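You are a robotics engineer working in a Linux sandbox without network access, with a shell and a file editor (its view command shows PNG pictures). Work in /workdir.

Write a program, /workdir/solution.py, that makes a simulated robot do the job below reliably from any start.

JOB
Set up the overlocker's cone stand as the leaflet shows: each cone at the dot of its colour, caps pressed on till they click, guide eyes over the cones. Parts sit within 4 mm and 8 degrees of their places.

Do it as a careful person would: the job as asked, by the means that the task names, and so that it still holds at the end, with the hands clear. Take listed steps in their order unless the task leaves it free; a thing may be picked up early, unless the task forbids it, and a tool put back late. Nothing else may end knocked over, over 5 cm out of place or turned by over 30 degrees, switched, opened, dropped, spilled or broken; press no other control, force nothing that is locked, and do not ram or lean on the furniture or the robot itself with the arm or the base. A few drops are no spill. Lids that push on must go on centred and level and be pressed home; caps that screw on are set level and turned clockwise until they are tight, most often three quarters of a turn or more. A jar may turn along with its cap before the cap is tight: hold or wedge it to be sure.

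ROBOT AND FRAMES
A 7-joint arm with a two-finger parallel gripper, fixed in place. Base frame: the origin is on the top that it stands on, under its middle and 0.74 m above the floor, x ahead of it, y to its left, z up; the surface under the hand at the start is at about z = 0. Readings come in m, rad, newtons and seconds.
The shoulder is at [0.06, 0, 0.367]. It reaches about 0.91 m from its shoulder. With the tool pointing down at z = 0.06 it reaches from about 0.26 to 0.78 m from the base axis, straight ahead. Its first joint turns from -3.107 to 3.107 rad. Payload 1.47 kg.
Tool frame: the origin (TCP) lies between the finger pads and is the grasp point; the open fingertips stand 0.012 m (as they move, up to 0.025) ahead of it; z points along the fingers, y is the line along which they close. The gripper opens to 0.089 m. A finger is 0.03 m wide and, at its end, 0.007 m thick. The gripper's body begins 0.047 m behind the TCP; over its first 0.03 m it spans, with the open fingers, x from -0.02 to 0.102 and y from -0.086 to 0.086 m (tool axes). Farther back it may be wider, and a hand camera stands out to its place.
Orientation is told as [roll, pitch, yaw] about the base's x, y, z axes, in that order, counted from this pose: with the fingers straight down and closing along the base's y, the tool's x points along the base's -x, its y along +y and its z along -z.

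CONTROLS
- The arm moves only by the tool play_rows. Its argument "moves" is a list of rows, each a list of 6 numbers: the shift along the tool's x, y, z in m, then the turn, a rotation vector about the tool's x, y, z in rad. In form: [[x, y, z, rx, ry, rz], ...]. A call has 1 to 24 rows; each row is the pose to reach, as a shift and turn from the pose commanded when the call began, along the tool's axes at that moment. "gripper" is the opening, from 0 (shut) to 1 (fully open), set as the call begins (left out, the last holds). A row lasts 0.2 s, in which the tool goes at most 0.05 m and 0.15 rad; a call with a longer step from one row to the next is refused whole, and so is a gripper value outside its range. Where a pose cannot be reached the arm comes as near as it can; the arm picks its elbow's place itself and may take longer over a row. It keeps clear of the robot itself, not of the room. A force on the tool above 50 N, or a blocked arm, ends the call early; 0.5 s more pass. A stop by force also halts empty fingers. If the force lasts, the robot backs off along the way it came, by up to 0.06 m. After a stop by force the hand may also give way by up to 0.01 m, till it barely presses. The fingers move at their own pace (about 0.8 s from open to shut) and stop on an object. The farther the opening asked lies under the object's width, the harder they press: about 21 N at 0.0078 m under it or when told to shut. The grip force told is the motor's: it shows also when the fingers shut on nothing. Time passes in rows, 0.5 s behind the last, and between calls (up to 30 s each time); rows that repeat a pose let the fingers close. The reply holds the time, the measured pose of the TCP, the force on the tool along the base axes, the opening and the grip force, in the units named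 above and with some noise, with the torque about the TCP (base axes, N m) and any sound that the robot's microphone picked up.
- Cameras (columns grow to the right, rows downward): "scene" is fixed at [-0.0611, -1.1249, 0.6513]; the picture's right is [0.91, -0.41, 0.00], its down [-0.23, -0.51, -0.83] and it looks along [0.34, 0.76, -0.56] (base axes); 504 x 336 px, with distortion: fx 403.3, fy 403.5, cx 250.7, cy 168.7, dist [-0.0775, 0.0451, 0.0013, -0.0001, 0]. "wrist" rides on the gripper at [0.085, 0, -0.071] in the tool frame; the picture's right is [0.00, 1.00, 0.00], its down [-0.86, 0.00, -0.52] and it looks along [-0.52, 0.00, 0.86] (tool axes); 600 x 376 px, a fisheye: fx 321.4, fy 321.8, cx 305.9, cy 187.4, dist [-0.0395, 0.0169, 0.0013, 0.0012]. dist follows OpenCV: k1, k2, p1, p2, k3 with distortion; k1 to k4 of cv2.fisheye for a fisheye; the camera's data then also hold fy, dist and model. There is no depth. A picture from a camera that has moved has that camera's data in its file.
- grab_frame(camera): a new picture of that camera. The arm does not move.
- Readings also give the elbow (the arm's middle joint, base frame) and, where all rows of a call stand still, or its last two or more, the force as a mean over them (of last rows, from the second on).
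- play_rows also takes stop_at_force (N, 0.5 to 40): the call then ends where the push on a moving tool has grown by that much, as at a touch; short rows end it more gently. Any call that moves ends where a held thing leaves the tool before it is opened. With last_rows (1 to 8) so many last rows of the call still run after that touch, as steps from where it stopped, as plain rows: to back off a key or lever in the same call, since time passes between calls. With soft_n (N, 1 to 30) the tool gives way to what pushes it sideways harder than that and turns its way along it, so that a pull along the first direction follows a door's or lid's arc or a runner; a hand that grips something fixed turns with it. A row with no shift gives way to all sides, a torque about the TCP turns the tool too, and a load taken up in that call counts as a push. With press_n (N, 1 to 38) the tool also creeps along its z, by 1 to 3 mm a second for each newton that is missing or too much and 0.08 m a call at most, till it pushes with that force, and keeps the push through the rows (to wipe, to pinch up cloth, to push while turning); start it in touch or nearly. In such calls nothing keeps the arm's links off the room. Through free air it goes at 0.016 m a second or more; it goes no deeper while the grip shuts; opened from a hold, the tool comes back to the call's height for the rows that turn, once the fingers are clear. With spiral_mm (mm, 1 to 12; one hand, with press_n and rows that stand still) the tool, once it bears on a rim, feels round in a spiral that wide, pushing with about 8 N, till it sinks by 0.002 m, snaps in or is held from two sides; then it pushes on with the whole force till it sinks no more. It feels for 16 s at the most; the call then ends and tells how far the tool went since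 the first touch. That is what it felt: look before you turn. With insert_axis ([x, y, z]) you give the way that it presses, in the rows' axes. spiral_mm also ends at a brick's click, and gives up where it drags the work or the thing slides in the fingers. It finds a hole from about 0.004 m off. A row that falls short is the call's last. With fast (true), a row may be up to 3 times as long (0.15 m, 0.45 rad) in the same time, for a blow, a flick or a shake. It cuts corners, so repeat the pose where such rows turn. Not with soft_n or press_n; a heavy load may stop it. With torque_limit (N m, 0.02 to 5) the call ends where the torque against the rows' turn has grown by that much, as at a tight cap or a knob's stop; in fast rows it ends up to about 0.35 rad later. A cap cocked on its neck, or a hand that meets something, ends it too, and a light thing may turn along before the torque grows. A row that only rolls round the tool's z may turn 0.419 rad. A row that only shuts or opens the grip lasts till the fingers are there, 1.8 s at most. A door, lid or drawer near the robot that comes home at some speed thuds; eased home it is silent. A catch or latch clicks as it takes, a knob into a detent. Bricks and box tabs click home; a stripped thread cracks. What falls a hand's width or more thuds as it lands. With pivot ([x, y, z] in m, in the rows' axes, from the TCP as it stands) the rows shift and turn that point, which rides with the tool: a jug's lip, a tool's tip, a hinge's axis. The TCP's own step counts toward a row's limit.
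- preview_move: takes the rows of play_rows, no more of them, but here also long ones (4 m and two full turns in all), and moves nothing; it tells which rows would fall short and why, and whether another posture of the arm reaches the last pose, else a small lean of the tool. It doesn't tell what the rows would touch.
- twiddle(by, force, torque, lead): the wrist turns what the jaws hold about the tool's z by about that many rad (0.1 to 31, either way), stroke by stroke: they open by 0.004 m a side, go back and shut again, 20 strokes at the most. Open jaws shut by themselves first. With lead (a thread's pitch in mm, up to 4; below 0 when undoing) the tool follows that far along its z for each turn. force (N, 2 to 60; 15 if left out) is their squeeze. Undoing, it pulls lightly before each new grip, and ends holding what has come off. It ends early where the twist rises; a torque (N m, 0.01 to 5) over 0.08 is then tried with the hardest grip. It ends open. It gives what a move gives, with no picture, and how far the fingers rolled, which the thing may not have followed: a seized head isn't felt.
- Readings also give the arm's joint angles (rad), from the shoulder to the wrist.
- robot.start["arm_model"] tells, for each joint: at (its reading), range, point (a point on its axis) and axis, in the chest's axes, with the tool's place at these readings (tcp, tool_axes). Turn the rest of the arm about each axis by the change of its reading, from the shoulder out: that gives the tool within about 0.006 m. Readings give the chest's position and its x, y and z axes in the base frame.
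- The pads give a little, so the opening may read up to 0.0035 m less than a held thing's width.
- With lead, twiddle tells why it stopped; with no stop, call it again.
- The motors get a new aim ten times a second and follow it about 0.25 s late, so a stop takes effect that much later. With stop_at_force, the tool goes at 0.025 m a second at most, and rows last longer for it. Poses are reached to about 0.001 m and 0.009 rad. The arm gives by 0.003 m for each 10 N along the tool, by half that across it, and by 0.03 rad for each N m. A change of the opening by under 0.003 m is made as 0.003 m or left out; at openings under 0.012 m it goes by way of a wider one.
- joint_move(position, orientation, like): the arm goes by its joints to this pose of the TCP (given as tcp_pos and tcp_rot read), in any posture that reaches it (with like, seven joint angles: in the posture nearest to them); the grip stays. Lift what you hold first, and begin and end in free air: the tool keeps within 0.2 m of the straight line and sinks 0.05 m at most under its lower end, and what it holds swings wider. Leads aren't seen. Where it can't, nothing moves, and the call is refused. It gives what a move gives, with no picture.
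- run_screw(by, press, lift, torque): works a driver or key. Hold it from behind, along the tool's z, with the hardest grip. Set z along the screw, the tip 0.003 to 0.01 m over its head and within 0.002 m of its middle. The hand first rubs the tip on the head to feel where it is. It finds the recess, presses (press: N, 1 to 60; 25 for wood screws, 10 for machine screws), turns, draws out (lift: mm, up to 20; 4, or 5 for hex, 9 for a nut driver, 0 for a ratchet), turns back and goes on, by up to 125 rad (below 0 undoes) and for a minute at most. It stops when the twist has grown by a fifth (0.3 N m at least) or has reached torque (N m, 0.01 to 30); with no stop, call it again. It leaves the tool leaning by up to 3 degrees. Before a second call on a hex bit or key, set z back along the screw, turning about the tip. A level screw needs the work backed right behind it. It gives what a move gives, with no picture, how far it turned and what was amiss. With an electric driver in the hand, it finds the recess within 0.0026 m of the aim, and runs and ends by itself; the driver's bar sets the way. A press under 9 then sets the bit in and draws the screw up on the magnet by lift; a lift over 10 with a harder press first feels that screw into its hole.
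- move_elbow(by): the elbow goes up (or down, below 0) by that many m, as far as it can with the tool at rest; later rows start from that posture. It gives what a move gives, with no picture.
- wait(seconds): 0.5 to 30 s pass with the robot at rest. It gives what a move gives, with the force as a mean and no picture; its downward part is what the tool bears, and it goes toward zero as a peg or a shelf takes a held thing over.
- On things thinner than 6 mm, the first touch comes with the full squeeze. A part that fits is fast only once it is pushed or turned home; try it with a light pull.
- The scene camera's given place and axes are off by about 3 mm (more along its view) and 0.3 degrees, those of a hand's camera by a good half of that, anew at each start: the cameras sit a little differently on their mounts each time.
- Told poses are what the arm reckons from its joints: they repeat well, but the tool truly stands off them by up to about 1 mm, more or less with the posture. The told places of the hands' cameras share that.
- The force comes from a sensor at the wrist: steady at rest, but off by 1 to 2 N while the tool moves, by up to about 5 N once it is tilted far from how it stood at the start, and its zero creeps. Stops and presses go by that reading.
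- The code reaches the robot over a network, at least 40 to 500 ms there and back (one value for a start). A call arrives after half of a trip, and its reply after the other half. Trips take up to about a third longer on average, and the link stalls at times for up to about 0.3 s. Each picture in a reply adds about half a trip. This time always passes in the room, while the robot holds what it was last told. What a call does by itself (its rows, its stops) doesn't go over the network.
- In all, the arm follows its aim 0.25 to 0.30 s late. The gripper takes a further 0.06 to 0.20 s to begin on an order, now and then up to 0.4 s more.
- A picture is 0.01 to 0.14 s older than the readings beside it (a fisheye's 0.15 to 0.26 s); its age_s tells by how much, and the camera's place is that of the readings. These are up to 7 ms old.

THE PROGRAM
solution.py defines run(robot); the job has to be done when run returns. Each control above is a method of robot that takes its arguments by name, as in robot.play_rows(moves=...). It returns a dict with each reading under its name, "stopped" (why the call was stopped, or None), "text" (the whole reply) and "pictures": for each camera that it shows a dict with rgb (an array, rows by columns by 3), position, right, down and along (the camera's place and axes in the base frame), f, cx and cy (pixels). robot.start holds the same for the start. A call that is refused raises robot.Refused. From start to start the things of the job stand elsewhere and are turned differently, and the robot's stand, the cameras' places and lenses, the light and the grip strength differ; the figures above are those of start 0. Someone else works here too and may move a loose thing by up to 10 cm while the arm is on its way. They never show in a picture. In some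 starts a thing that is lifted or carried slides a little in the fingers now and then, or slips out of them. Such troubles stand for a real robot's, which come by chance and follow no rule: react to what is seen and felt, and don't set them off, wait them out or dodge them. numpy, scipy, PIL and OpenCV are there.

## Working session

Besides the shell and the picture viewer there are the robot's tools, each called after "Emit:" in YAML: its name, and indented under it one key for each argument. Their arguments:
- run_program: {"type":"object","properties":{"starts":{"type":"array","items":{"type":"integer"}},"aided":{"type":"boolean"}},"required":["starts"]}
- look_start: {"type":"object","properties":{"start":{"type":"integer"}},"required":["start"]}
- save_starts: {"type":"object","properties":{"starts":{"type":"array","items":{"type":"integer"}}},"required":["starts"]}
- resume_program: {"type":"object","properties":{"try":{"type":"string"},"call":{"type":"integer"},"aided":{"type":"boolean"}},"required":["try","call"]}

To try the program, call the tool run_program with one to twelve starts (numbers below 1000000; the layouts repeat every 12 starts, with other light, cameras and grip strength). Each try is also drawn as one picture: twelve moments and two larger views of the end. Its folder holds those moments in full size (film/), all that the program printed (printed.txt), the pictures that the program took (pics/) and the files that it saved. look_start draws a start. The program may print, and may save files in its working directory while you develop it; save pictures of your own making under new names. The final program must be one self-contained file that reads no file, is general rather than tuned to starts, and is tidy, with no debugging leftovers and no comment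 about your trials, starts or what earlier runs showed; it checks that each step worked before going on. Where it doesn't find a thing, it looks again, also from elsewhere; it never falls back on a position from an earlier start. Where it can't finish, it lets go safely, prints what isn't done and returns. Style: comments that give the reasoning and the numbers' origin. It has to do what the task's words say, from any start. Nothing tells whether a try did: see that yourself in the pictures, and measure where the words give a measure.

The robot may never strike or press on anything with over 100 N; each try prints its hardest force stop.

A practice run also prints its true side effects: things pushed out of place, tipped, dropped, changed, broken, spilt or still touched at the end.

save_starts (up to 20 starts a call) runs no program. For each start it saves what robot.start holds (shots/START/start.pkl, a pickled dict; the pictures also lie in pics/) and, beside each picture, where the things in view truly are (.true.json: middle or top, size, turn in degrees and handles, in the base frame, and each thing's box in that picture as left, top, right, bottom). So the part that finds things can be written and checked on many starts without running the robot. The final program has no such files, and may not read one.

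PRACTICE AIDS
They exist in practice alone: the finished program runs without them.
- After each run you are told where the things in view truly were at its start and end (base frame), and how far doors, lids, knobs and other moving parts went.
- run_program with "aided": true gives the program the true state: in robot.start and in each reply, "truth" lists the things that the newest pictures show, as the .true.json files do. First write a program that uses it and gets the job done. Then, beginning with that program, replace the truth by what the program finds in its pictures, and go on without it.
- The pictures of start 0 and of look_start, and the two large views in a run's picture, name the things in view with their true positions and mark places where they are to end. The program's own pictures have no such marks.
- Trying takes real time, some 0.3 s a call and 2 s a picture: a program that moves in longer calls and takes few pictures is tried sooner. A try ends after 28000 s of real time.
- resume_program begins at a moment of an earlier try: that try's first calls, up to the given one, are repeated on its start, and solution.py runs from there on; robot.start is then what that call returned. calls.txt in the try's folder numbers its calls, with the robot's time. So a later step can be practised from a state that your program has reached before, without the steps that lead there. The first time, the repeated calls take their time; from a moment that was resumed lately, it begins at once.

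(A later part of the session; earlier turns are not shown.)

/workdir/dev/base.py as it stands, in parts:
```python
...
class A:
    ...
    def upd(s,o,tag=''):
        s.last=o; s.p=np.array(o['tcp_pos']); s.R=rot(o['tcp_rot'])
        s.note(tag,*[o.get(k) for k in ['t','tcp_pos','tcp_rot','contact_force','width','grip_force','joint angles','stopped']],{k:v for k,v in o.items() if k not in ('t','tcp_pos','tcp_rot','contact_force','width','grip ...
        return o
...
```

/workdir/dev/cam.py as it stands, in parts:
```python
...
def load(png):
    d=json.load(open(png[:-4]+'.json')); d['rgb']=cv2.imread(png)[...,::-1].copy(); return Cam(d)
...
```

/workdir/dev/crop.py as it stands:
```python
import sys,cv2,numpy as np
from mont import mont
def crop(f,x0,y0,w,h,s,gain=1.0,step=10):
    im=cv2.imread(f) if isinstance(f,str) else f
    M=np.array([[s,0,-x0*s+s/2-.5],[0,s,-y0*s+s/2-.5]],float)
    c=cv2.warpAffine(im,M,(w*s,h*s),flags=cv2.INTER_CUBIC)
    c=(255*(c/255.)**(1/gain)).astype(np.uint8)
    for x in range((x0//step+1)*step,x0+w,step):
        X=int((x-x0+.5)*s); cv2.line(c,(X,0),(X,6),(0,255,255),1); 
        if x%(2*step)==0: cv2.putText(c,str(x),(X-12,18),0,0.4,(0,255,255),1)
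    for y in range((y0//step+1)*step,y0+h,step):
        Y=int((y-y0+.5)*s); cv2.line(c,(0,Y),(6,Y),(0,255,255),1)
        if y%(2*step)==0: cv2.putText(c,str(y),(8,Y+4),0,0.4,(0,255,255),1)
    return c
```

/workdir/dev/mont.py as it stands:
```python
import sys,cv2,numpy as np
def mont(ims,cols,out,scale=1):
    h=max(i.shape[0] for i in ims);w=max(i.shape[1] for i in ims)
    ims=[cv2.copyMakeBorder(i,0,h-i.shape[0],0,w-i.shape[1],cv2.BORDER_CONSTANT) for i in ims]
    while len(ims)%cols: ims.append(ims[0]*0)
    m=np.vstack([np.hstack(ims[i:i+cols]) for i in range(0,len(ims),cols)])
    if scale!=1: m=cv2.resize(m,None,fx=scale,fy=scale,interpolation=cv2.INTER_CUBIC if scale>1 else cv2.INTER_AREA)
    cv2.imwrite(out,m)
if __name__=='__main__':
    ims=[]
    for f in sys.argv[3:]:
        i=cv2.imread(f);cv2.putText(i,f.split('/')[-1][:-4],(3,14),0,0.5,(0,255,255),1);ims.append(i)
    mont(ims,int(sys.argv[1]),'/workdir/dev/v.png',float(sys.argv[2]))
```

View /workdir/dev/v.png

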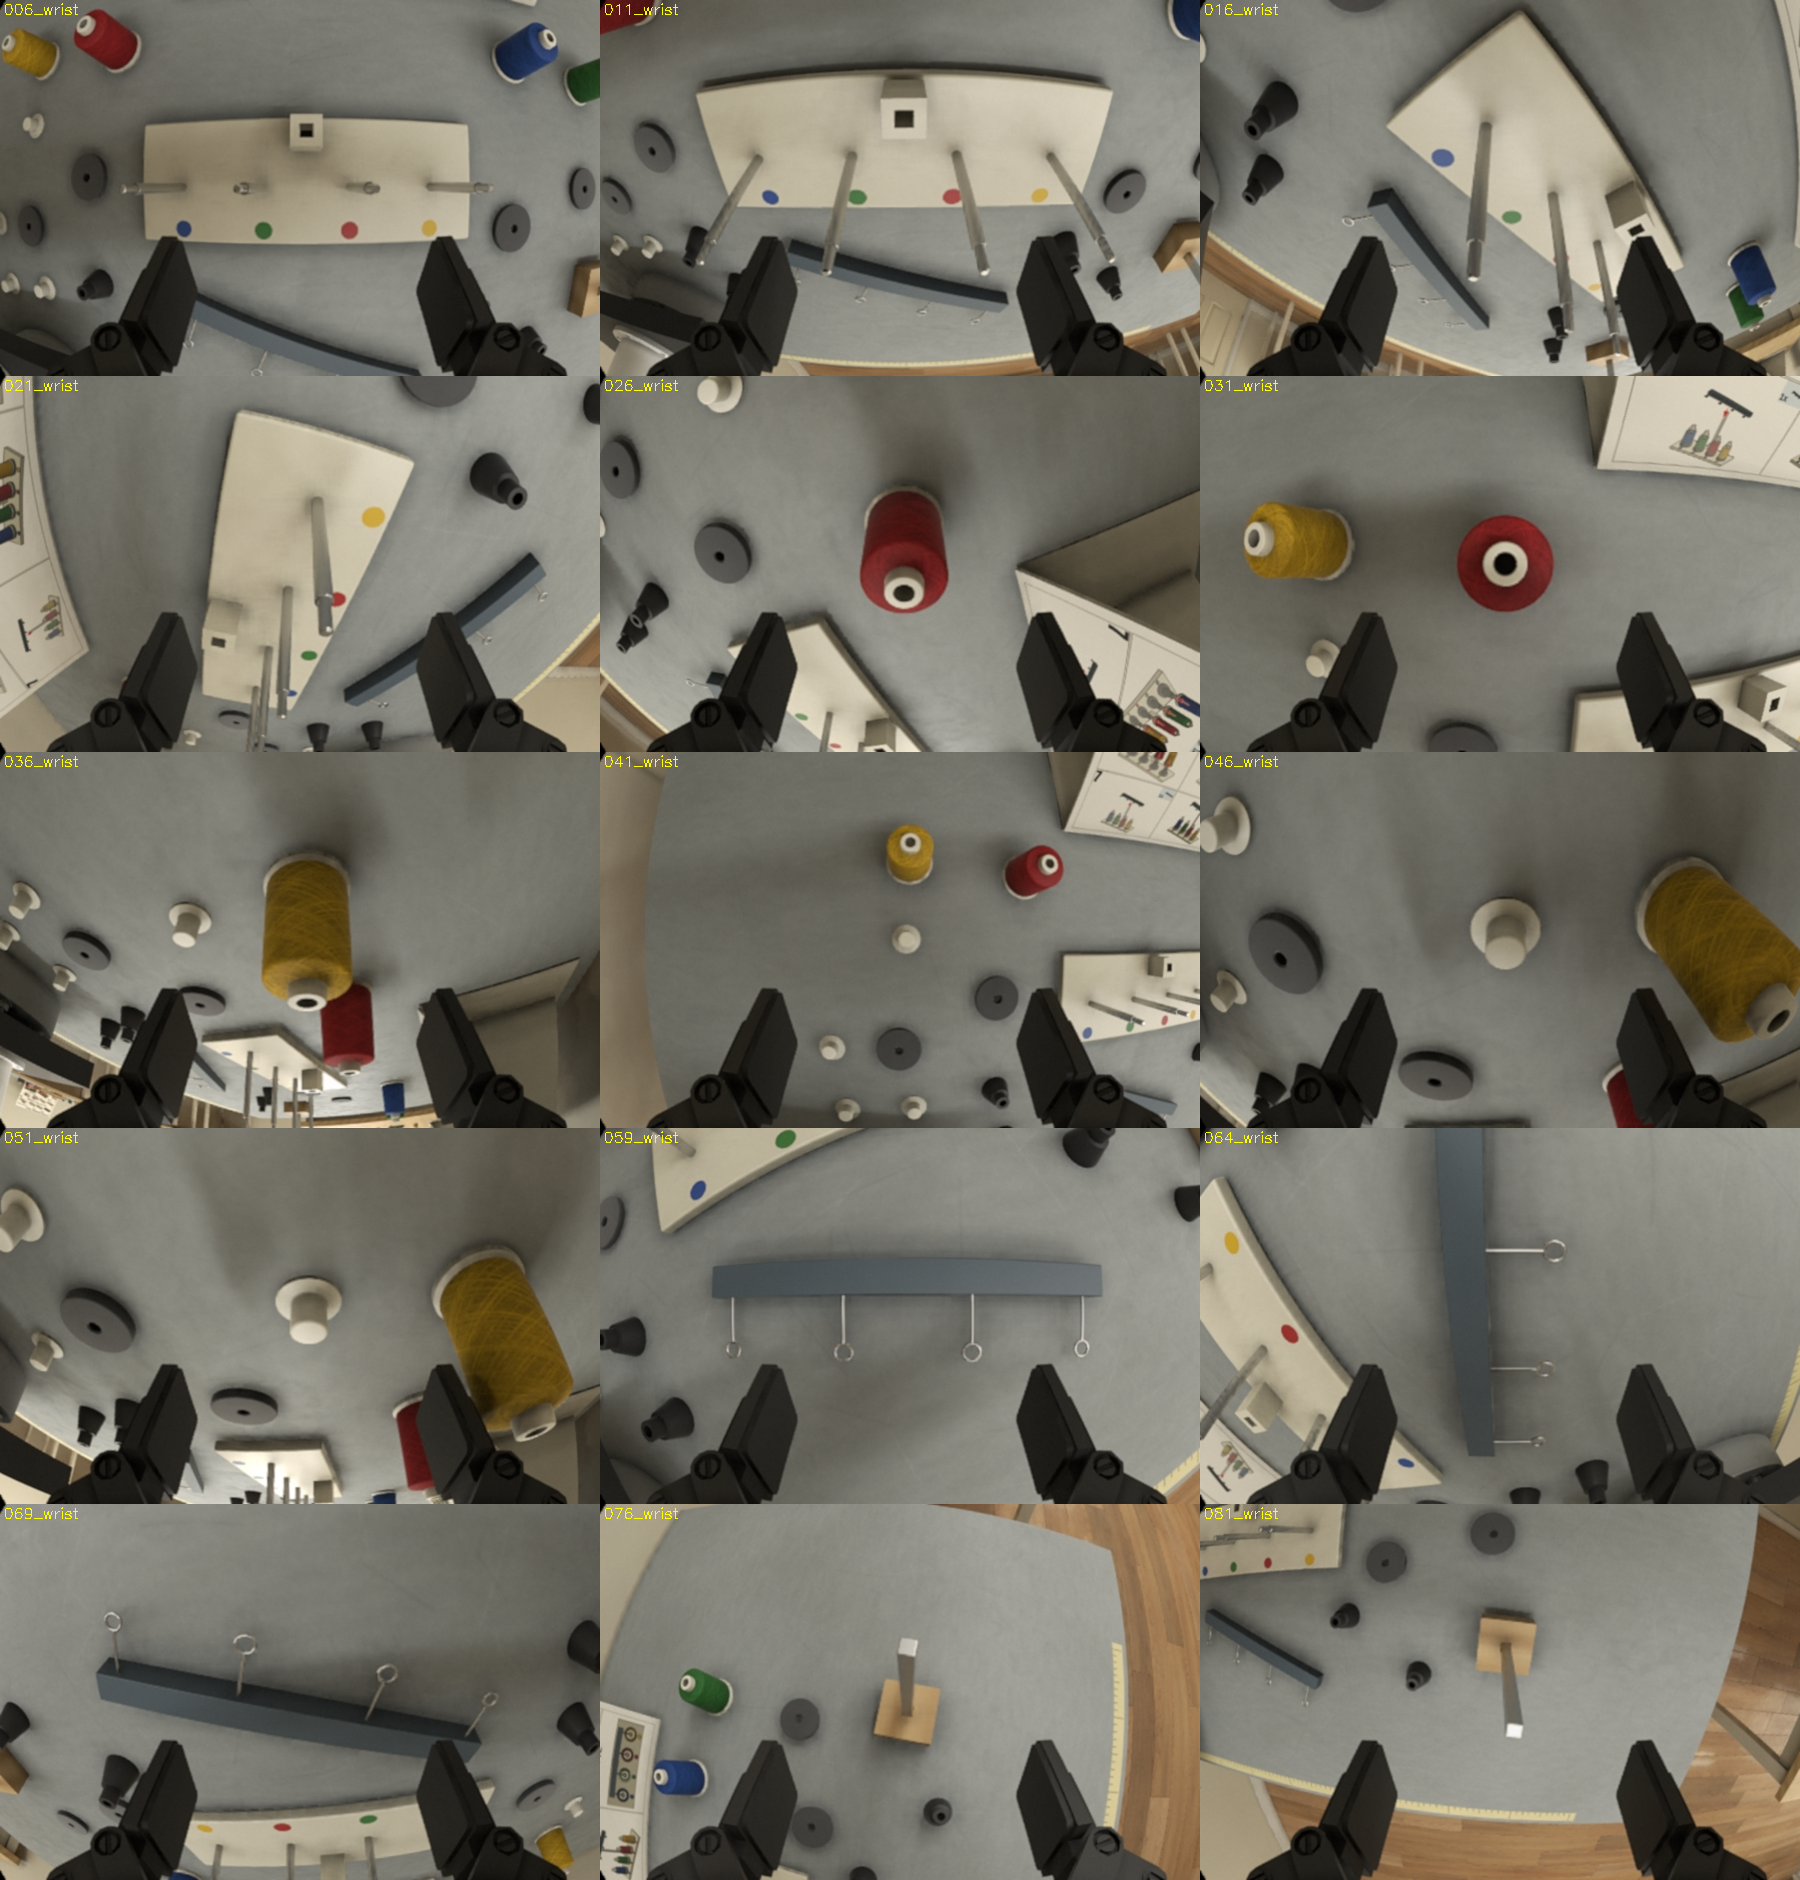

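```bash
cd /workdir; ls dev runs; cd dev; python3 -c "
from crop import *
P='../runs/006_start0/pics/%03d_wrist.png'
mont([crop(P%36,250,90,120,180,4,1.3),crop(P%26,245,90,120,180,4,1.3),crop(P%51,260,130,100,100,6,1),crop(P%69,80,95,180,130,4,1.5),crop(P%11,230,50,150,110,4,1.2),crop(P%81,260,95,100,150,4,1)],3,'v.png',0.8)
"
```

```text
dev:
base.py
cam.py
crop.py
kin.py
mont.py
scene0.png
scene_all.png
v.png
v2.png
wrist0.png
wrist_all.png

runs:
002_start0
003_start0
004_start0
005_start0
006_start0
```

View /workdir/dev/v.png

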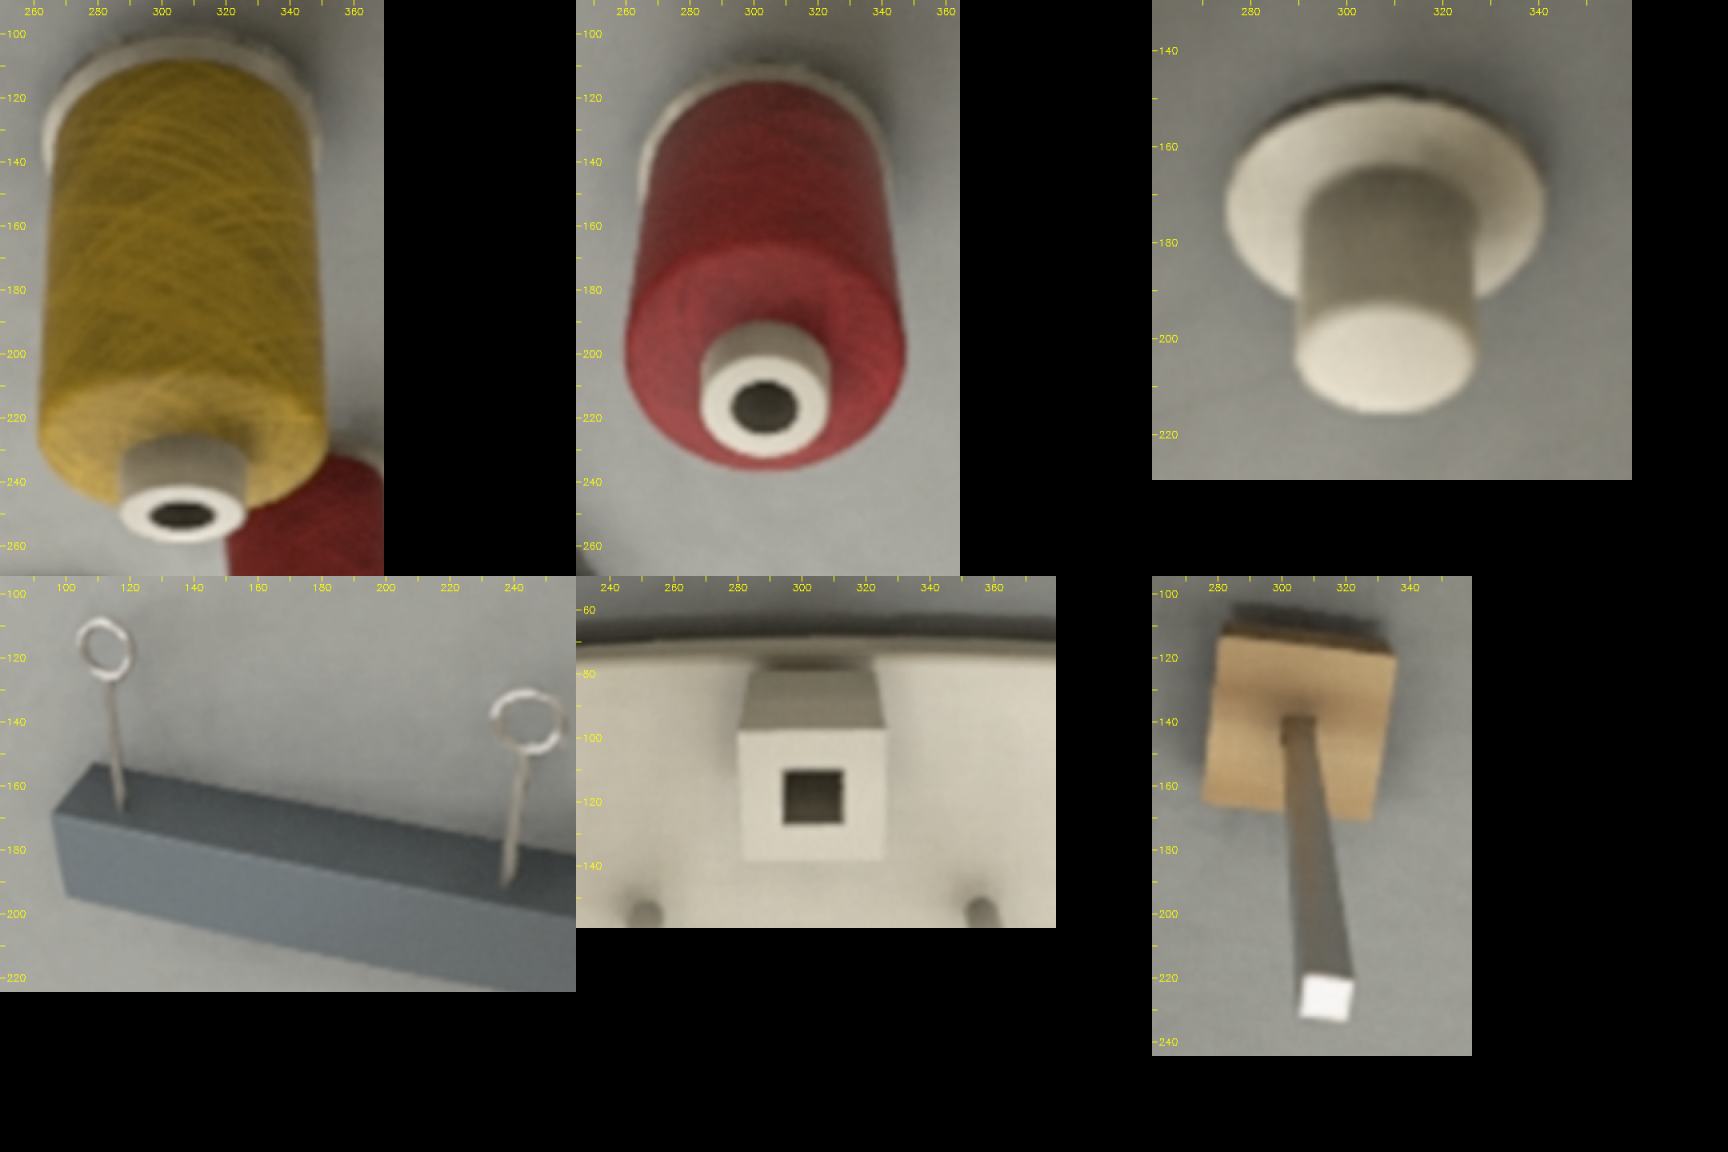

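```bash
mkdir -p /workdir/src; cd /workdir/src; cat > 10_geometry.py <<'EOF'
import itertools

import cv2
import numpy as np
from scipy import ndimage
from scipy.spatial.transform import Rotation

UP = np.array([0.0, 0.0, 1.0])


# ---------------------------------------------------------------- poses (4 x 4 matrices)

def pose(position=(0, 0, 0), rotation=np.eye(3)):
    out = np.eye(4)
    out[:3, :3], out[:3, 3] = rotation, position
    return out


def inverse(a):
    return pose(-a[:3, :3].T @ a[:3, 3], a[:3, :3].T)


def apply(a, points):
    return np.asarray(points, float) @ a[:3, :3].T + a[:3, 3]


def shifted(a, by):
    return pose(a[:3, 3] + by, a[:3, :3])


def turn(x=0.0, y=0.0, z=0.0):
    return Rotation.from_rotvec([x, y, z]).as_matrix()


def rotvec(rotation):
    return Rotation.from_matrix(rotation).as_rotvec()


def gap(a, b):
    """Distance and angle between two poses."""
    return np.linalg.norm(a[:3, 3] - b[:3, 3]), np.linalg.norm(rotvec(a[:3, :3].T @ b[:3, :3]))


def wrap(angle, period=2 * np.pi):
    return (angle + period / 2) % period - period / 2


def heading(vector):
    return np.arctan2(vector[1], vector[0])


def unit(vector):
    return vector / (np.linalg.norm(vector, axis=-1, keepdims=True) + 1e-12)


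def lean_of(a):
    """Angle between the z axis of a pose and the vertical."""
    return np.arccos(np.clip(a[2, 2], -1, 1))


# ---------------------------------------------------------------- solids

def circle(centre, radius, spacing):
    """Points and tangents along a level circle."""
    count = int(np.clip(2 * np.pi * radius / spacing, 10, 72))
    angle = (np.arange(count) + 0.5) * 2 * np.pi / count
    out = np.c_[np.cos(angle), np.sin(angle), 0 * angle]
    return np.asarray(centre) + radius * out, np.cross(UP, out)


def line(a, b, spacing):
    """Points and tangents along a straight edge, short of its ends, where edges blur together."""
    a, b = np.asarray(a, float), np.asarray(b, float)
    count = int(np.clip(np.linalg.norm(b - a) / spacing, 2, 50))
    share = (np.arange(count) + 1.0) / (count + 1)
    return a + share[:, None] * (b - a), np.tile(unit(b - a), (count, 1))


class Round:
    """A cylinder or cut cone along z. `rims` says which of its two rims show as clean edges."""

    def __init__(self, z0, z1, r0, r1=None, at=(0.0, 0.0), rims=(True, True)):
        self.z0, self.z1, self.r0, self.r1 = z0, z1, r0, r0 if r1 is None else r1
        self.at, self.rims = np.array([at[0], at[1], 0.0]), rims
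        self.slope = (self.r1 - self.r0) / (z1 - z0)

    def edges(self, eye, spacing):
        ends = ((self.z0, self.r0), (self.z1, self.r1))
        found = [circle(self.at + z * UP, r, spacing) for (z, r), shows in zip(ends, self.rims) if shows]
        eye = eye - self.at
        cosine = (self.r0 + self.slope * (eye[2] - self.z0)) / (np.hypot(eye[0], eye[1]) + 1e-9)
        if abs(cosine) < 1 and self.z1 - self.z0 > 2 * spacing:
            for angle in heading(eye) + np.array([-1, 1]) * np.arccos(cosine):
                out = np.array([np.cos(angle), np.sin(angle), 0])
                found.append(line(*(self.at + z * UP + r * out for z, r in ends), spacing))
        return found

    def blocks(self, start, way, grow):
        """Which of the segments start + t * way, 0 < t < 1, pass through the solid."""
        start = start - self.at
        rise = np.where(np.abs(way[:, 2]) < 1e-9, 1e-9, way[:, 2])
        ends = (np.array([[self.z0 - grow], [self.z1 + grow]]) - start[:, 2]) / rise
        first, last = np.maximum(ends.min(0), 0), np.minimum(ends.max(0), 1)
        radius, widening = self.r0 + grow + self.slope * (start[:, 2] - self.z0), self.slope * way[:, 2]
        a = (way[:, :2] ** 2).sum(1) - widening ** 2
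        b = (start[:, :2] * way[:, :2]).sum(1) - radius * widening
        c = (start[:, :2] ** 2).sum(1) - radius ** 2
        t = np.array([first, last, np.clip(-b / np.where(np.abs(a) < 1e-12, 1e-12, a), first, last)])
        return (first < last) & ((a * t * t + 2 * b * t + c).min(0) < 0)

    def distance(self, points):
        points = points - self.at
        z = points[..., 2]
        radius = self.r0 + self.slope * (np.clip(z, self.z0, self.z1) - self.z0)
        side, end = np.hypot(points[..., 0], points[..., 1]) - radius, np.maximum(self.z0 - z, z - self.z1)
        return np.hypot(np.maximum(side, 0), np.maximum(end, 0)) + np.minimum(np.maximum(side, end), 0)

    def skin(self, spacing):
        count = max(2, int((self.z1 - self.z0) / spacing) + 1)
        rings = zip(np.linspace(self.z0, self.z1, count), np.linspace(self.r0, self.r1, count))
        return np.vstack([circle(self.at + z * UP, r, spacing)[0] for z, r in rings])


class Box:
    """A box between two corners. `foot` says whether its four lower edges show cleanly."""

    def __init__(self, low, high, foot=True):
        self.low, self.high, self.foot = np.minimum(low, high), np.maximum(low, high), foot

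    def edges(self, eye, spacing):
        found = []
        for axis, a, b in itertools.product(range(3), (self.low, self.high), (self.low, self.high)):
            ends = np.array([self.low, self.high])
            ends[:, (axis + 1) % 3], ends[:, (axis + 2) % 3] = a[(axis + 1) % 3], b[(axis + 2) % 3]
            if self.foot or ends[1, 2] > self.low[2]:
                found.append(line(*ends, spacing))
        return found

    def blocks(self, start, way, grow):
        way = np.where(np.abs(way) < 1e-9, 1e-9, way)
        ends = np.array([(self.low - grow - start) / way, (self.high + grow - start) / way])
        return np.maximum(ends.min(0).max(1), 0) < np.minimum(ends.max(0).min(1), 1)

    def distance(self, points):
        out = np.maximum(self.low - points, points - self.high)
        return np.linalg.norm(np.maximum(out, 0), axis=-1) + np.minimum(out.max(-1), 0)

    def skin(self, spacing):
        axes = [np.linspace(a, b, max(2, int(np.ceil((b - a) / spacing)) + 1)) for a, b in zip(self.low, self.high)]
        points = np.stack(np.meshgrid(*axes), -1).reshape(-1, 3)
        return points[self.distance(points) > -1e-9]


class Shape:
    """Solids, and flat marks on them: (centre, radius or half side, is it round)."""

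    def __init__(self, solids, marks=(), unseen=()):
        self.solids, self.marks, self.unseen = list(solids), list(marks), list(unseen)
        self.skin = np.vstack([solid.skin(0.008) for solid in self.solids + self.unseen])
        self.centre = (self.skin.min(0) + self.skin.max(0)) / 2
        self.radius = np.linalg.norm(self.skin - self.centre, axis=1).max()

    def edges(self, eye, spacing):
        """Points and tangents of the edges that the shape does not itself hide from the eye."""
        found = [edge for solid in self.solids for edge in solid.edges(eye, spacing)]
        for centre, size, is_round in self.marks:
            if is_round:
                found.append(circle(centre, size, spacing / 2))
            else:
                corners = np.asarray(centre) + size * np.array([[1, 1, 0], [-1, 1, 0], [-1, -1, 0], [1, -1, 0]])
                found += [line(corners[i - 1], corners[i], spacing / 2) for i in range(4)]
        points, tangents = (np.vstack(column) for column in zip(*found))
        # The sight line starts 1 mm off the edge and the solids are shrunk a hair, so no edge hides itself.
        start = points + 0.001 * unit(eye - points)
        shown = ~np.any([solid.blocks(start, eye - start, -0.00005) for solid in self.solids], 0)
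        return points[shown], tangents[shown]

    def blocks(self, start, way, grow):
        return np.any([solid.blocks(start, way, grow) for solid in self.solids + self.unseen], 0)

    def distance(self, points):
        return np.min([solid.distance(points) for solid in self.solids + self.unseen], 0)


def hidden(points, eye, blockers, grow):
    """Which points are hidden from the eye by any of the (shape, pose) pairs, grown by a margin."""
    out = np.zeros(len(points), bool)
    way = eye - points
    for shape, where in blockers:
        to_centre = apply(where, shape.centre) - points
        along = np.clip((to_centre * way).sum(1) / (way * way).sum(1), 0, 1)
        near = np.linalg.norm(to_centre - along[:, None] * way, axis=1) < shape.radius + grow
        if near.any():
            out[near] |= shape.blocks(apply(inverse(where), points[near]), way[near] @ where[:3, :3], grow)
    return out


EOF
cat > 30_camera.py <<'EOF'
# ---------------------------------------------------------------- pictures

class View:
    """One picture with its camera, and the (shape, pose) pairs of the hand that stand in it."""

    def __init__(self, picture, hand=(), mount=np.eye(4)):
        left, _, right = np.linalg.svd(np.array([picture["right"], picture["down"], picture["along"]], float).T)
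        self.told = pose(picture["position"], left @ right)
        self.pose = self.told @ mount
        self.focal = np.array([picture["f"], picture.get("fy", picture["f"])], float)
        self.middle = np.array([picture["cx"], picture["cy"]], float)
        self.dist = np.array(picture.get("dist", np.zeros(5)), float)
        self.fisheye = picture.get("model") == "fisheye"
        self.rgb = np.asarray(picture["rgb"], np.float32)
        self.smooth = cv2.GaussianBlur(self.rgb, (0, 0), 0.6)
        self.size = np.array(self.rgb.shape[1::-1])
        self.hand = list(hand)
        # Grain: the median size of what a light blur takes away; edges are too few to count in it.
        self.grain = float(np.median(np.abs(self.rgb - cv2.GaussianBlur(self.rgb, (0, 0), 1.2))))

    @property
    def eye(self):
        return self.pose[:3, 3]

    def _bend(self, angle):
        k = self.dist
        return 1 + k[0] * angle ** 2 + k[1] * angle ** 4 + k[2] * angle ** 6 + k[3] * angle ** 8

    def project(self, points):
        x, y, z = np.moveaxis((np.asarray(points, float) - self.eye) @ self.pose[:3, :3], -1, 0)
        if self.fisheye:
            radius = np.hypot(x, y) + 1e-12
            angle = np.minimum(np.arctan2(radius, z), 1.5)
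            flat = np.stack([x, y], -1) * (angle * self._bend(angle) / radius)[..., None]
        else:
            x, y = np.clip([x, y] / np.maximum(z, 1e-6), -2, 2)
            k1, k2, p1, p2, k3 = self.dist
            r2 = x * x + y * y
            gain = 1 + k1 * r2 + k2 * r2 ** 2 + k3 * r2 ** 3
            flat = np.stack([x * gain + 2 * p1 * x * y + p2 * (r2 + 2 * x * x),
                             y * gain + p1 * (r2 + 2 * y * y) + 2 * p2 * x * y], -1)
        return flat * self.focal + self.middle

    def rays(self, pixels):
        flat = (np.asarray(pixels, float) - self.middle) / self.focal
        if self.fisheye:
            bent = np.linalg.norm(flat, axis=-1, keepdims=True) + 1e-12
            angle = bent
            for _ in range(8):
                angle = bent / self._bend(angle)
            local = np.concatenate([flat / bent * np.sin(angle), np.cos(angle)], -1)
        else:
            straight = cv2.undistortPoints(flat.reshape(-1, 1, 2), np.eye(3), self.dist).reshape(flat.shape)
            local = unit(np.concatenate([straight, np.ones_like(flat[..., :1])], -1))
        return local @ self.pose[:3, :3].T

    def on_level(self, pixels, z):
        """Where the pixels' rays meet the level plane at height z."""
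        rays = self.rays(pixels)
        return self.eye + rays * ((z - self.eye[2]) / np.minimum(rays[..., 2], -1e-3))[..., None]

    def within(self, pixels, border=4):
        return np.all((pixels > border) & (pixels < self.size - 1 - border), -1)

    def colours(self, pixels, image=None):
        pixels = np.asarray(pixels, np.float32)
        flat = pixels.reshape(-1, pixels.shape[-2], 2)
        out = cv2.remap(self.smooth if image is None else image, flat, None, cv2.INTER_LINEAR,
                        borderMode=cv2.BORDER_REPLICATE)
        return out.reshape(*pixels.shape[:-1], -1)

    def shows(self, points, blockers=(), grow=0.001):
        """Which points lie in the picture with nothing known in front of them."""
        shown = self.within(self.project(points))
        # The camera sits up to 2.5 mm off its told place on the hand, so the fingers get that margin.
        shown[shown] = ~(hidden(points[shown], self.eye, self.hand, 0.0025)
                         | hidden(points[shown], self.eye, blockers, grow))
        return shown


# ---------------------------------------------------------------- fitting a shape to the edges in pictures

class Outline:
    """The visible edge points of a shape at a pose in one view, with their normals in the picture."""

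    def __init__(self, view, shape, where, blockers):
        pixel = np.linalg.norm(apply(where, shape.centre) - view.eye) / view.focal[0]
        points, tangents = shape.edges(apply(inverse(where), view.eye), 3 * pixel)
        self.all = len(points)
        shown = view.shows(apply(where, points), blockers)
        self.view, self.local = view, points[shown]
        self.points = apply(where, self.local)
        self.pixels = view.project(self.points)
        self.along = unit(view.project(self.points + 1e-4 * tangents[shown] @ where[:3, :3].T) - self.pixels)
        self.normals = self.along[:, ::-1] * [1, -1]

    def contrast(self, offsets):
        """Colour change per pixel across each edge point, at these offsets along its normal."""
        at = self.pixels[:, None] + offsets[:, None] * self.normals[:, None]
        step, side = 0.6 * self.normals[:, None], self.along[:, None]
        change = sum(self.view.colours(at + step + k * side) - self.view.colours(at - step + k * side)
                     for k in (-1, 0, 1))
        return np.sqrt((change ** 2).mean(-1)) / 3.6

    def trust(self, contrast):
        """0 for what grain or soft shading gives, near 1 for a plain edge."""
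        floor = 1.0 + 0.6 * self.view.grain
        return np.clip((contrast - floor) / (contrast + 2 * floor), 0, 1)

    def nearest_edges(self, reach):
        """For each point the offset to the likeliest edge within reach, and the trust in it."""
        offsets = np.arange(-reach - 0.5, reach + 0.51, 0.5)
        contrast = self.contrast(offsets)
        before, here, after = contrast[:, :-2], contrast[:, 1:-1], contrast[:, 2:]
        merit = self.trust(here) * ((here >= before) & (here > after)) * np.exp(-(offsets[1:-1] / reach) ** 2)
        rows, best = np.arange(len(merit)), merit.argmax(1)
        before, here, after = before[rows, best], here[rows, best], after[rows, best]
        fine = np.clip(0.5 * (before - after) / np.minimum(before - 2 * here + after, -1e-6), -0.5, 0.5)
        return offsets[best + 1] + 0.5 * fine, self.trust(here) * (merit[rows, best] > 0)

    def best_shift(self, moves):
        """Of these small shifts of the whole shape, the one that lays most of the outline on edges."""
        pixels = self.view.project(self.points + moves[:, None])
        step = 0.8 * self.normals
        change = self.view.colours(pixels + step) - self.view.colours(pixels - step)
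        return self.trust(np.sqrt((change ** 2).mean(-1)) / 1.6).sum(1)


class Fit:
    """A fitted pose. `support` is the share of the visible outline that lies on edges, `seen` the share of
    the outline that is visible, `spread` the covariance of shift and turn (base axes)."""

    def __init__(self, where, support=0.0, seen=0.0, spread=np.eye(6)):
        self.pose, self.support, self.seen, self.spread = where, support, seen, spread


def search(views, shape, guess, blockers, moves):
    """The guess, shifted by the one of `moves` that suits the pictures best."""
    outlines = [Outline(view, shape, guess, blockers) for view in views]
    score = sum(outline.best_shift(moves) for outline in outlines if len(outline.points))
    return shifted(guess, moves[np.argmax(score)]) if np.ndim(score) else guess


def grid(reach, step, a=(1, 0, 0), b=(0, 1, 0)):
    ticks = np.arange(-round(reach / step), round(reach / step) + 1) * step
    return np.array([i * np.asarray(a, float) + j * np.asarray(b, float) for i in ticks for j in ticks])


def fit(views, shape, guess, doubt, blockers=(), reaches=(4, 3, 2, 2, 1.5), prior=None, axes=np.eye(3)):
    """Gauss-Newton fit of the pose to the edges. `doubt` holds the standard deviations of the prior's shift
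    and turn along `axes`; a tiny one locks that freedom."""
    prior = guess if prior is None else prior
    frame = np.kron(np.eye(2), axes)
    stiffness = frame @ np.diag(np.asarray(doubt, float) ** -2) @ frame.T
    where, result = guess, Fit(guess)
    for reach in reaches:
        slopes, misses, trusts, total = [], [], [], 0
        for view in views:
            outline = Outline(view, shape, where, blockers)
            total += outline.all
            if len(outline.points) < 4:
                continue
            miss, trust = outline.nearest_edges(reach)
            by_shift = np.stack([((view.project(outline.points + 1e-5 * axis) - outline.pixels)
                                  * outline.normals).sum(1) / 1e-5 for axis in np.eye(3)], 1)
            slopes.append(np.c_[by_shift, np.cross(outline.points - where[:3, 3], by_shift)])
            misses.append(miss)
            trusts.append(trust)
        if not slopes:
            return Fit(where)
        slope, miss, trust = np.vstack(slopes), np.concatenate(misses), np.concatenate(trusts)
        off = np.r_[where[:3, 3] - prior[:3, 3], rotvec(where[:3, :3] @ prior[:3, :3].T)]
        step = np.zeros(6)
        for _ in range(5):
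            # Edges are found to 0.25 px, but neighbours err alike: all points together count as 40 at most.
            weight = trust / (1 + ((miss - slope @ step) / (0.3 * reach)) ** 2) ** 2
            weight *= min(1, 40 / (weight.sum() + 1e-9)) / 0.25 ** 2
            normal = slope.T @ (slope * weight[:, None]) + stiffness
            step = np.linalg.solve(normal, slope.T @ (weight * miss) - stiffness @ off)
        where = pose(where[:3, 3] + step[:3], turn(*step[3:]) @ where[:3, :3])
        support = np.mean((trust > 0.1) & (np.abs(miss - slope @ step) < 1.0))
        result = Fit(where, support, len(miss) / total, np.linalg.inv(normal))
    return result


EOF
cd ../dev; cat > lib.py <<'EOF'
import glob,json,os,sys,pickle,time
_files=sorted(glob.glob('/workdir/src/*.py'))
for _f in _files: exec(compile(open(_f).read(),_f,'exec'))
from mont import mont
np.set_printoptions(precision=4,suppress=True,linewidth=200)
def pic(png):
    d=json.load(open(png[:-4]+'.json')); d['rgb']=cv2.imread(png)[...,::-1].copy(); return d
_a=np.array([-0.5164,0,0.8564]);_a/=np.linalg.norm(_a)
CAM_IN_TOOL=pose([0.085,0,-0.071],np.array([[0,1,0],np.cross(_a,[0,1,0]),_a]).T)
def loadview(png,width=0.0888):
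    v=View(pic(png)); v.name=png
    if v.fisheye:
        v.tool=v.told@inverse(CAM_IN_TOOL)
        if 'fingers' in globals(): v.hand=[(fingers(width),v.tool)]
    return v
def runview(run,n,width=0.0888,cam='wrist'): return loadview(glob.glob('/workdir/runs/%03d_*/pics/%03d_%s.png'%(run,n,cam))[0],width)
def draw(view,items,s=3,blockers=(),box=None,pad=14,gain=1.0):
    im=cv2.resize(view.rgb.astype(np.uint8)[...,::-1],None,fx=s,fy=s,interpolation=cv2.INTER_CUBIC)
    im=(255*(im/255.)**(1/gain)).astype(np.uint8); allp=[]
    for shape,where in items:
        o=Outline(view,shape,where,[b for b in blockers if b[1] is not where])
        if not len(o.points): continue
        m,t=o.nearest_edges(1.5); allp.append(o.pixels)
        for p,mm,tt in zip(o.pixels,m,t):
            c=(0,255,0) if tt>0.1 and abs(mm)<1 else (0,0,255)
            cv2.circle(im,tuple(int(round(x)) for x in (p+.5)*s-.5),1 if s>2 else 0,c,-1)
    if box and allp:
        P=np.vstack(allp);lo=np.maximum(P.min(0)-pad,0).astype(int)*s;hi=(P.max(0)+pad).astype(int)*s
        im=im[lo[1]:hi[1],lo[0]:hi[0]]
    return im
EOF
cat > calib.py <<'EOF'
from lib import *
def mk_plate(d):
    z=d['top']
    s=[Box((-d['L'],d['y0'],d['bot']),(d['L'],d['y1'],z)),Box((-d['so'],d['sy']-d['so'],z),(d['so'],d['sy']+d['so'],d['sz']))]
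    m=[((0,d['sy'],d['sz']),d['si'],False)]
    for k in (-1.5,-.5,.5,1.5):
        x=k*d['pitch']
        s+=[Round(z,d['sh'],d['rs'],at=(x,0)),Round(d['sh'],d['tip']-.001,d['rt'],at=(x,0),rims=(False,False)),Round(d['tip']-.001,d['tip'],d['rt'],d['rc'],at=(x,0),rims=(False,True))]
        m.append(((x,d['dy'],z),d['dr'],True))
    return Shape(s,m)
def mk_pad(d): return Shape([Round(0,d['h'],d['r'])],[((0,0,d['h']),d['rh'],True)])
def mk_holder(d): return Shape([Round(0,d['z1'],d['r0'],d['r1']),Round(d['z1'],d['h'],d['rn'])],[((0,0,d['h']),d['rh'],True)])
def mk_cone(d): return Shape([Round(0,d['z0'],d['rf'],rims=(False,True)),Round(d['z0'],d['z1'],d['r0'],d['r1']),Round(d['z1'],d['h'],d['rn'])],[((0,0,d['h']),d['rh'],True)])
def mk_cap(d): return Shape([Round(0,d['z0'],d['rf'],rims=(False,True)),Round(d['z0'],d['h'],d['rn'])])
def mk_bar(d): return Shape([Box((-d['L'],-d['w'],0),(d['L'],d['w'],d['h']),foot=False)])
def mk_block(d): return Shape([Box((-d['a'],-d['b'],0),(d['a'],d['b'],d['h']),foot=False),Box((-d['m'],-d['m'],d['h']),(d['m'],d['m'],d['t']),foot=False)])
MK=dict(plate=mk_plate,pad=mk_pad,holder=mk_holder,cone=mk_cone,cap=mk_cap,bar=mk_bar,block=mk_block)
D=dict(plate=dict(top=.016,bot=.004,L=.15,y0=-.05,y1=.055,so=.012,sy=.042,sz=.047,si=.0052,pitch=.072,sh=.1,rs=.0034,rt=.0025,rc=.0017,tip=.116,dy=-.038,dr=.007),
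 pad=dict(h=.008,r=.0245,rh=.0045),holder=dict(z1=.026,h=.038,r0=.0165,r1=.0107,rn=.0078,rh=.0043),
 cone=dict(z0=.003,rf=.025,r0=.0225,z1=.068,r1=.020,h=.076,rn=.0085,rh=.0044),cap=dict(z0=.003,rf=.015,rn=.008,h=.02),
 bar=dict(L=.122,w=.01,h=.018),block=dict(a=.03,b=.03,h=.03,m=.005,t=.206))
if __name__=='__main__':
    objs=[('plate',.298,-.35,-90),('pad',.256,-.56,0),('pad',.296,-.681,0),('pad',.31,-.124,0),('pad',.253,-.017,0),('holder',.189,-.51,0),('holder',.12,-.607,0),('holder',.196,-.13,0),
     ('cone',.434,-.571,0),('cone',.423,-.684,0),('cone',.444,-.154,0),('cone',.457,-.027,0),('cap',.374,-.024,0),('cap',.251,.059,0),('bar',.144,-.351,-113),('block',.172,-.709,-91)]
    poses=[pose((x,y,0),turn(z=np.radians(a))) for _,x,y,a in objs]
    views=[runview(3,n) for n in (6,12,18,24,30,36,43,49,55,61,67,73,86,91,98)]+[runview(6,n) for n in (6,11,16,21,26,31,36,41,46,51,59,64,69,76,81)]
    fm=Shape([Box((-.017,s*.0444,-.03),(.017,s*.056,.012)) for s in (-1,1)]+[Box((-.02,s*.047,-.07),(.02,s*.086,-.022)) for s in (-1,1)])
    for v in views: v.hand=[(fm,v.tool)]
    keys=[(k,n) for k in D for n in D[k]]; nd=len(keys);no=len(objs);nv=len(views)
    x=np.zeros(nd+3*no+6+6*nv); x[:nd]=[D[k][n] for k,n in keys]; x0=x.copy()
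    sig=np.r_[np.full(nd,.002),np.tile([.003,.003,.05],no),[.002]*3,[.004]*3,np.tile([.0004]*3+[.0008]*3,nv)]
    for k,n in [('pad','h'),('holder','h'),('cone','h'),('cap','h'),('bar','h'),('block','t')]: sig[keys.index((k,n))]=.0003
    def dims(x,k): return {n:x[keys.index((k,n))] for n in D[k]}
    def opose(x,i):
        a=x[nd+3*i:nd+3*i+3]; return pose(poses[i][:3,3]+[a[0],a[1],0],turn(z=a[2] if objs[i][0] in('plate','bar','block') else 0)@poses[i][:3,:3])
    def vpose(x,j):
        m=x[nd+3*no:nd+3*no+6];e=x[nd+3*no+6+6*j:][:6]; return views[j].told@pose(m[:3],turn(*m[3:]))@pose(e[:3],turn(*e[3:]))
    for it,reach in enumerate((6,5,4,3,3,2,2,2,1.5,1.5)):
        shapes={k:MK[k](dims(x,k)) for k in D}
        pert={}
        for ii,(k,n) in enumerate(keys):
            xx=x.copy();xx[ii]+=1e-7;pert[ii]=MK[k](dims(xx,k))
        H=np.diag(sig**-2.);g=-(x-x0)/sig**2;res=[]
        for j,v in enumerate(views):
            v.pose=vpose(x,j); al=[(shapes[o[0]],opose(x,i)) for i,o in enumerate(objs)]
            for i,(sh,W) in enumerate(al):
                dist=np.linalg.norm(apply(W,sh.centre)-v.eye)
                if dist>.36: continue
                eye=apply(inverse(W),v.eye);sp=3*dist/v.focal[0]
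                o=Outline(v,sh,W,al[:i]+al[i+1:])
                if len(o.points)<20: continue
                loc=sh.edges(eye,sp)[0]; shown=v.shows(apply(W,loc),al[:i]+al[i+1:])
                if shown.sum()!=len(o.points): continue
                m,t=o.nearest_edges(reach); w=t/(1+(m/(.3*reach))**2)**2; w*=min(1,100/w.sum())/.25**2
                J=np.zeros((len(m),len(x)))
                for ii,(k,n) in enumerate(keys):
                    if k==objs[i][0]:
                        l2=pert[ii].edges(eye,sp)[0]
                        if len(l2)==len(loc): J[:,ii]=((v.project(apply(W,l2[shown]))-o.pixels)*o.normals).sum(1)/1e-7
                for ii in range(nd+3*i,nd+3*i+3):
                    xx=x.copy();xx[ii]+=1e-6;J[:,ii]=((v.project(apply(opose(xx,i),o.local))-o.pixels)*o.normals).sum(1)/1e-6
                for c in range(6):
                    ii=nd+3*no+c;xx=x.copy();xx[ii]+=1e-6;v.pose=vpose(xx,j);J[:,ii]=J[:,ii+6+6*j]=((v.project(o.points)-o.pixels)*o.normals).sum(1)/1e-6
                v.pose=vpose(x,j);J[np.abs(J)>1e5]=0
                H+=J.T@(J*w[:,None]);g+=J.T@(w*m);res.append(np.abs(m[t>.3]))
        x=x+np.linalg.solve(H,g);print(it,np.median(np.concatenate(res)),end='; ')
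    print()
    for k in D: print(k,{n:round(float(v)*1e3,2) for n,v in dims(x,k).items()})
    print('mount',x[nd+3*no:nd+3*no+6]);print('view err std',x[nd+3*no+6:].reshape(-1,6).std(0))
    for i,o in enumerate(objs): W=opose(x,i);print(o,W[:2,3],round(np.degrees(heading(W[:3,0])),2),end=' | ')
    shapes={k:MK[k](dims(x,k)) for k in D};al=[(shapes[o[0]],opose(x,i)) for i,o in enumerate(objs)]
    for j,v in enumerate(views): v.pose=vpose(x,j)
    pickle.dump(({k:dims(x,k) for k in D},[v.pose for v in views],[a[1] for a in al]),open('calib.pkl','wb'))
    mont([draw(views[j],al,2,al) for j in (16,17,24,27)],2,'v.png',0.8)
EOF
time python3 calib.py
```

```text
0 1.1342700868844986; 1 0.5250766966491938; 2 0.3091670647263527; 3 0.2611717954277992; 4 0.24075909703969955; 5 0.22324331104755402; 6 0.21291421353816986; 7 0.20810241997241974; 8 0.19455090910196304; 9 0.18855322897434235; 
plate {'top': 13.9, 'bot': 3.87, 'L': 149.73, 'y0': -48.3, 'y1': 56.48, 'so': 12.06, 'sy': 42.05, 'sz': 45.79, 'si': 5.06, 'pitch': 72.02, 'sh': 99.01, 'rs': 3.69, 'rt': 2.58, 'rc': 1.57, 'tip': 114.9, 'dy': -36.48, 'dr': 7.2}
pad {'h': 7.29, 'r': 24.28, 'rh': 4.11}
holder {'z1': 23.72, 'h': 37.7, 'r0': 16.24, 'r1': 10.91, 'rn': 7.71, 'rh': 4.08}
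cone {'z0': 3.45, 'rf': 25.05, 'r0': 22.77, 'z1': 65.01, 'r1': 20.28, 'h': 75.41, 'rn': 8.54, 'rh': 4.41}
cap {'z0': 2.0, 'rf': 14.87, 'rn': 7.66, 'h': 19.09}
bar {'L': 121.59, 'w': 9.94, 'h': 17.47}
block {'a': 30.17, 'b': 30.06, 'h': 29.61, 'm': 4.73, 't': 205.8}
mount [-0.0002 -0.0004  0.0013 -0.0051  0.0006 -0.001 ]
view err std [0.0003 0.0007 0.0004 0.0011 0.0009 0.0006]
('plate', 0.298, -0.35, -90) [ 0.2991 -0.3503] -90.03 | ('pad', 0.256, -0.56, 0) [ 0.2564 -0.5604] 0.0 | ('pad', 0.296, -0.681, 0) [ 0.2962 -0.6809] 0.0 | ('pad', 0.31, -0.124, 0) [ 0.3098 -0.1238] 0.0 | ('pad', 0.253, -0.017, 0) [ 0.2534 -0.0171] 0.0 | ('holder', 0.189, -0.51, 0) [ 0.1895 -0.5104] 0.0 | ('holder', 0.12, -0.607, 0) [ 0.1206 -0.6066] 0.0 | ('holder', 0.196, -0.13, 0) [ 0.1962 -0.1304] 0.0 | ('cone', 0.434, -0.571, 0) [ 0.4343 -0.5712] 0.0 | ('cone', 0.423, -0.684, 0) [ 0.4229 -0.6849] 0.0 | ('cone', 0.444, -0.154, 0) [ 0.4439 -0.1544] 0.0 | ('cone', 0.457, -0.027, 0) [ 0.4568 -0.0274] 0.0 | ('cap', 0.374, -0.024, 0) [ 0.374  -0.0246] 0.0 | ('cap', 0.251, 0.059, 0) [0.2523 0.058 ] 0.0 | ('bar', 0.144, -0.351, -113) [ 0.1453 -0.3509] -112.62 | ('block', 0.172, -0.709, -91) [ 0.1726 -0.7088] -90.72 | 
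real	0m33.615s
user	0m52.375s
sys	0m0.531s
```

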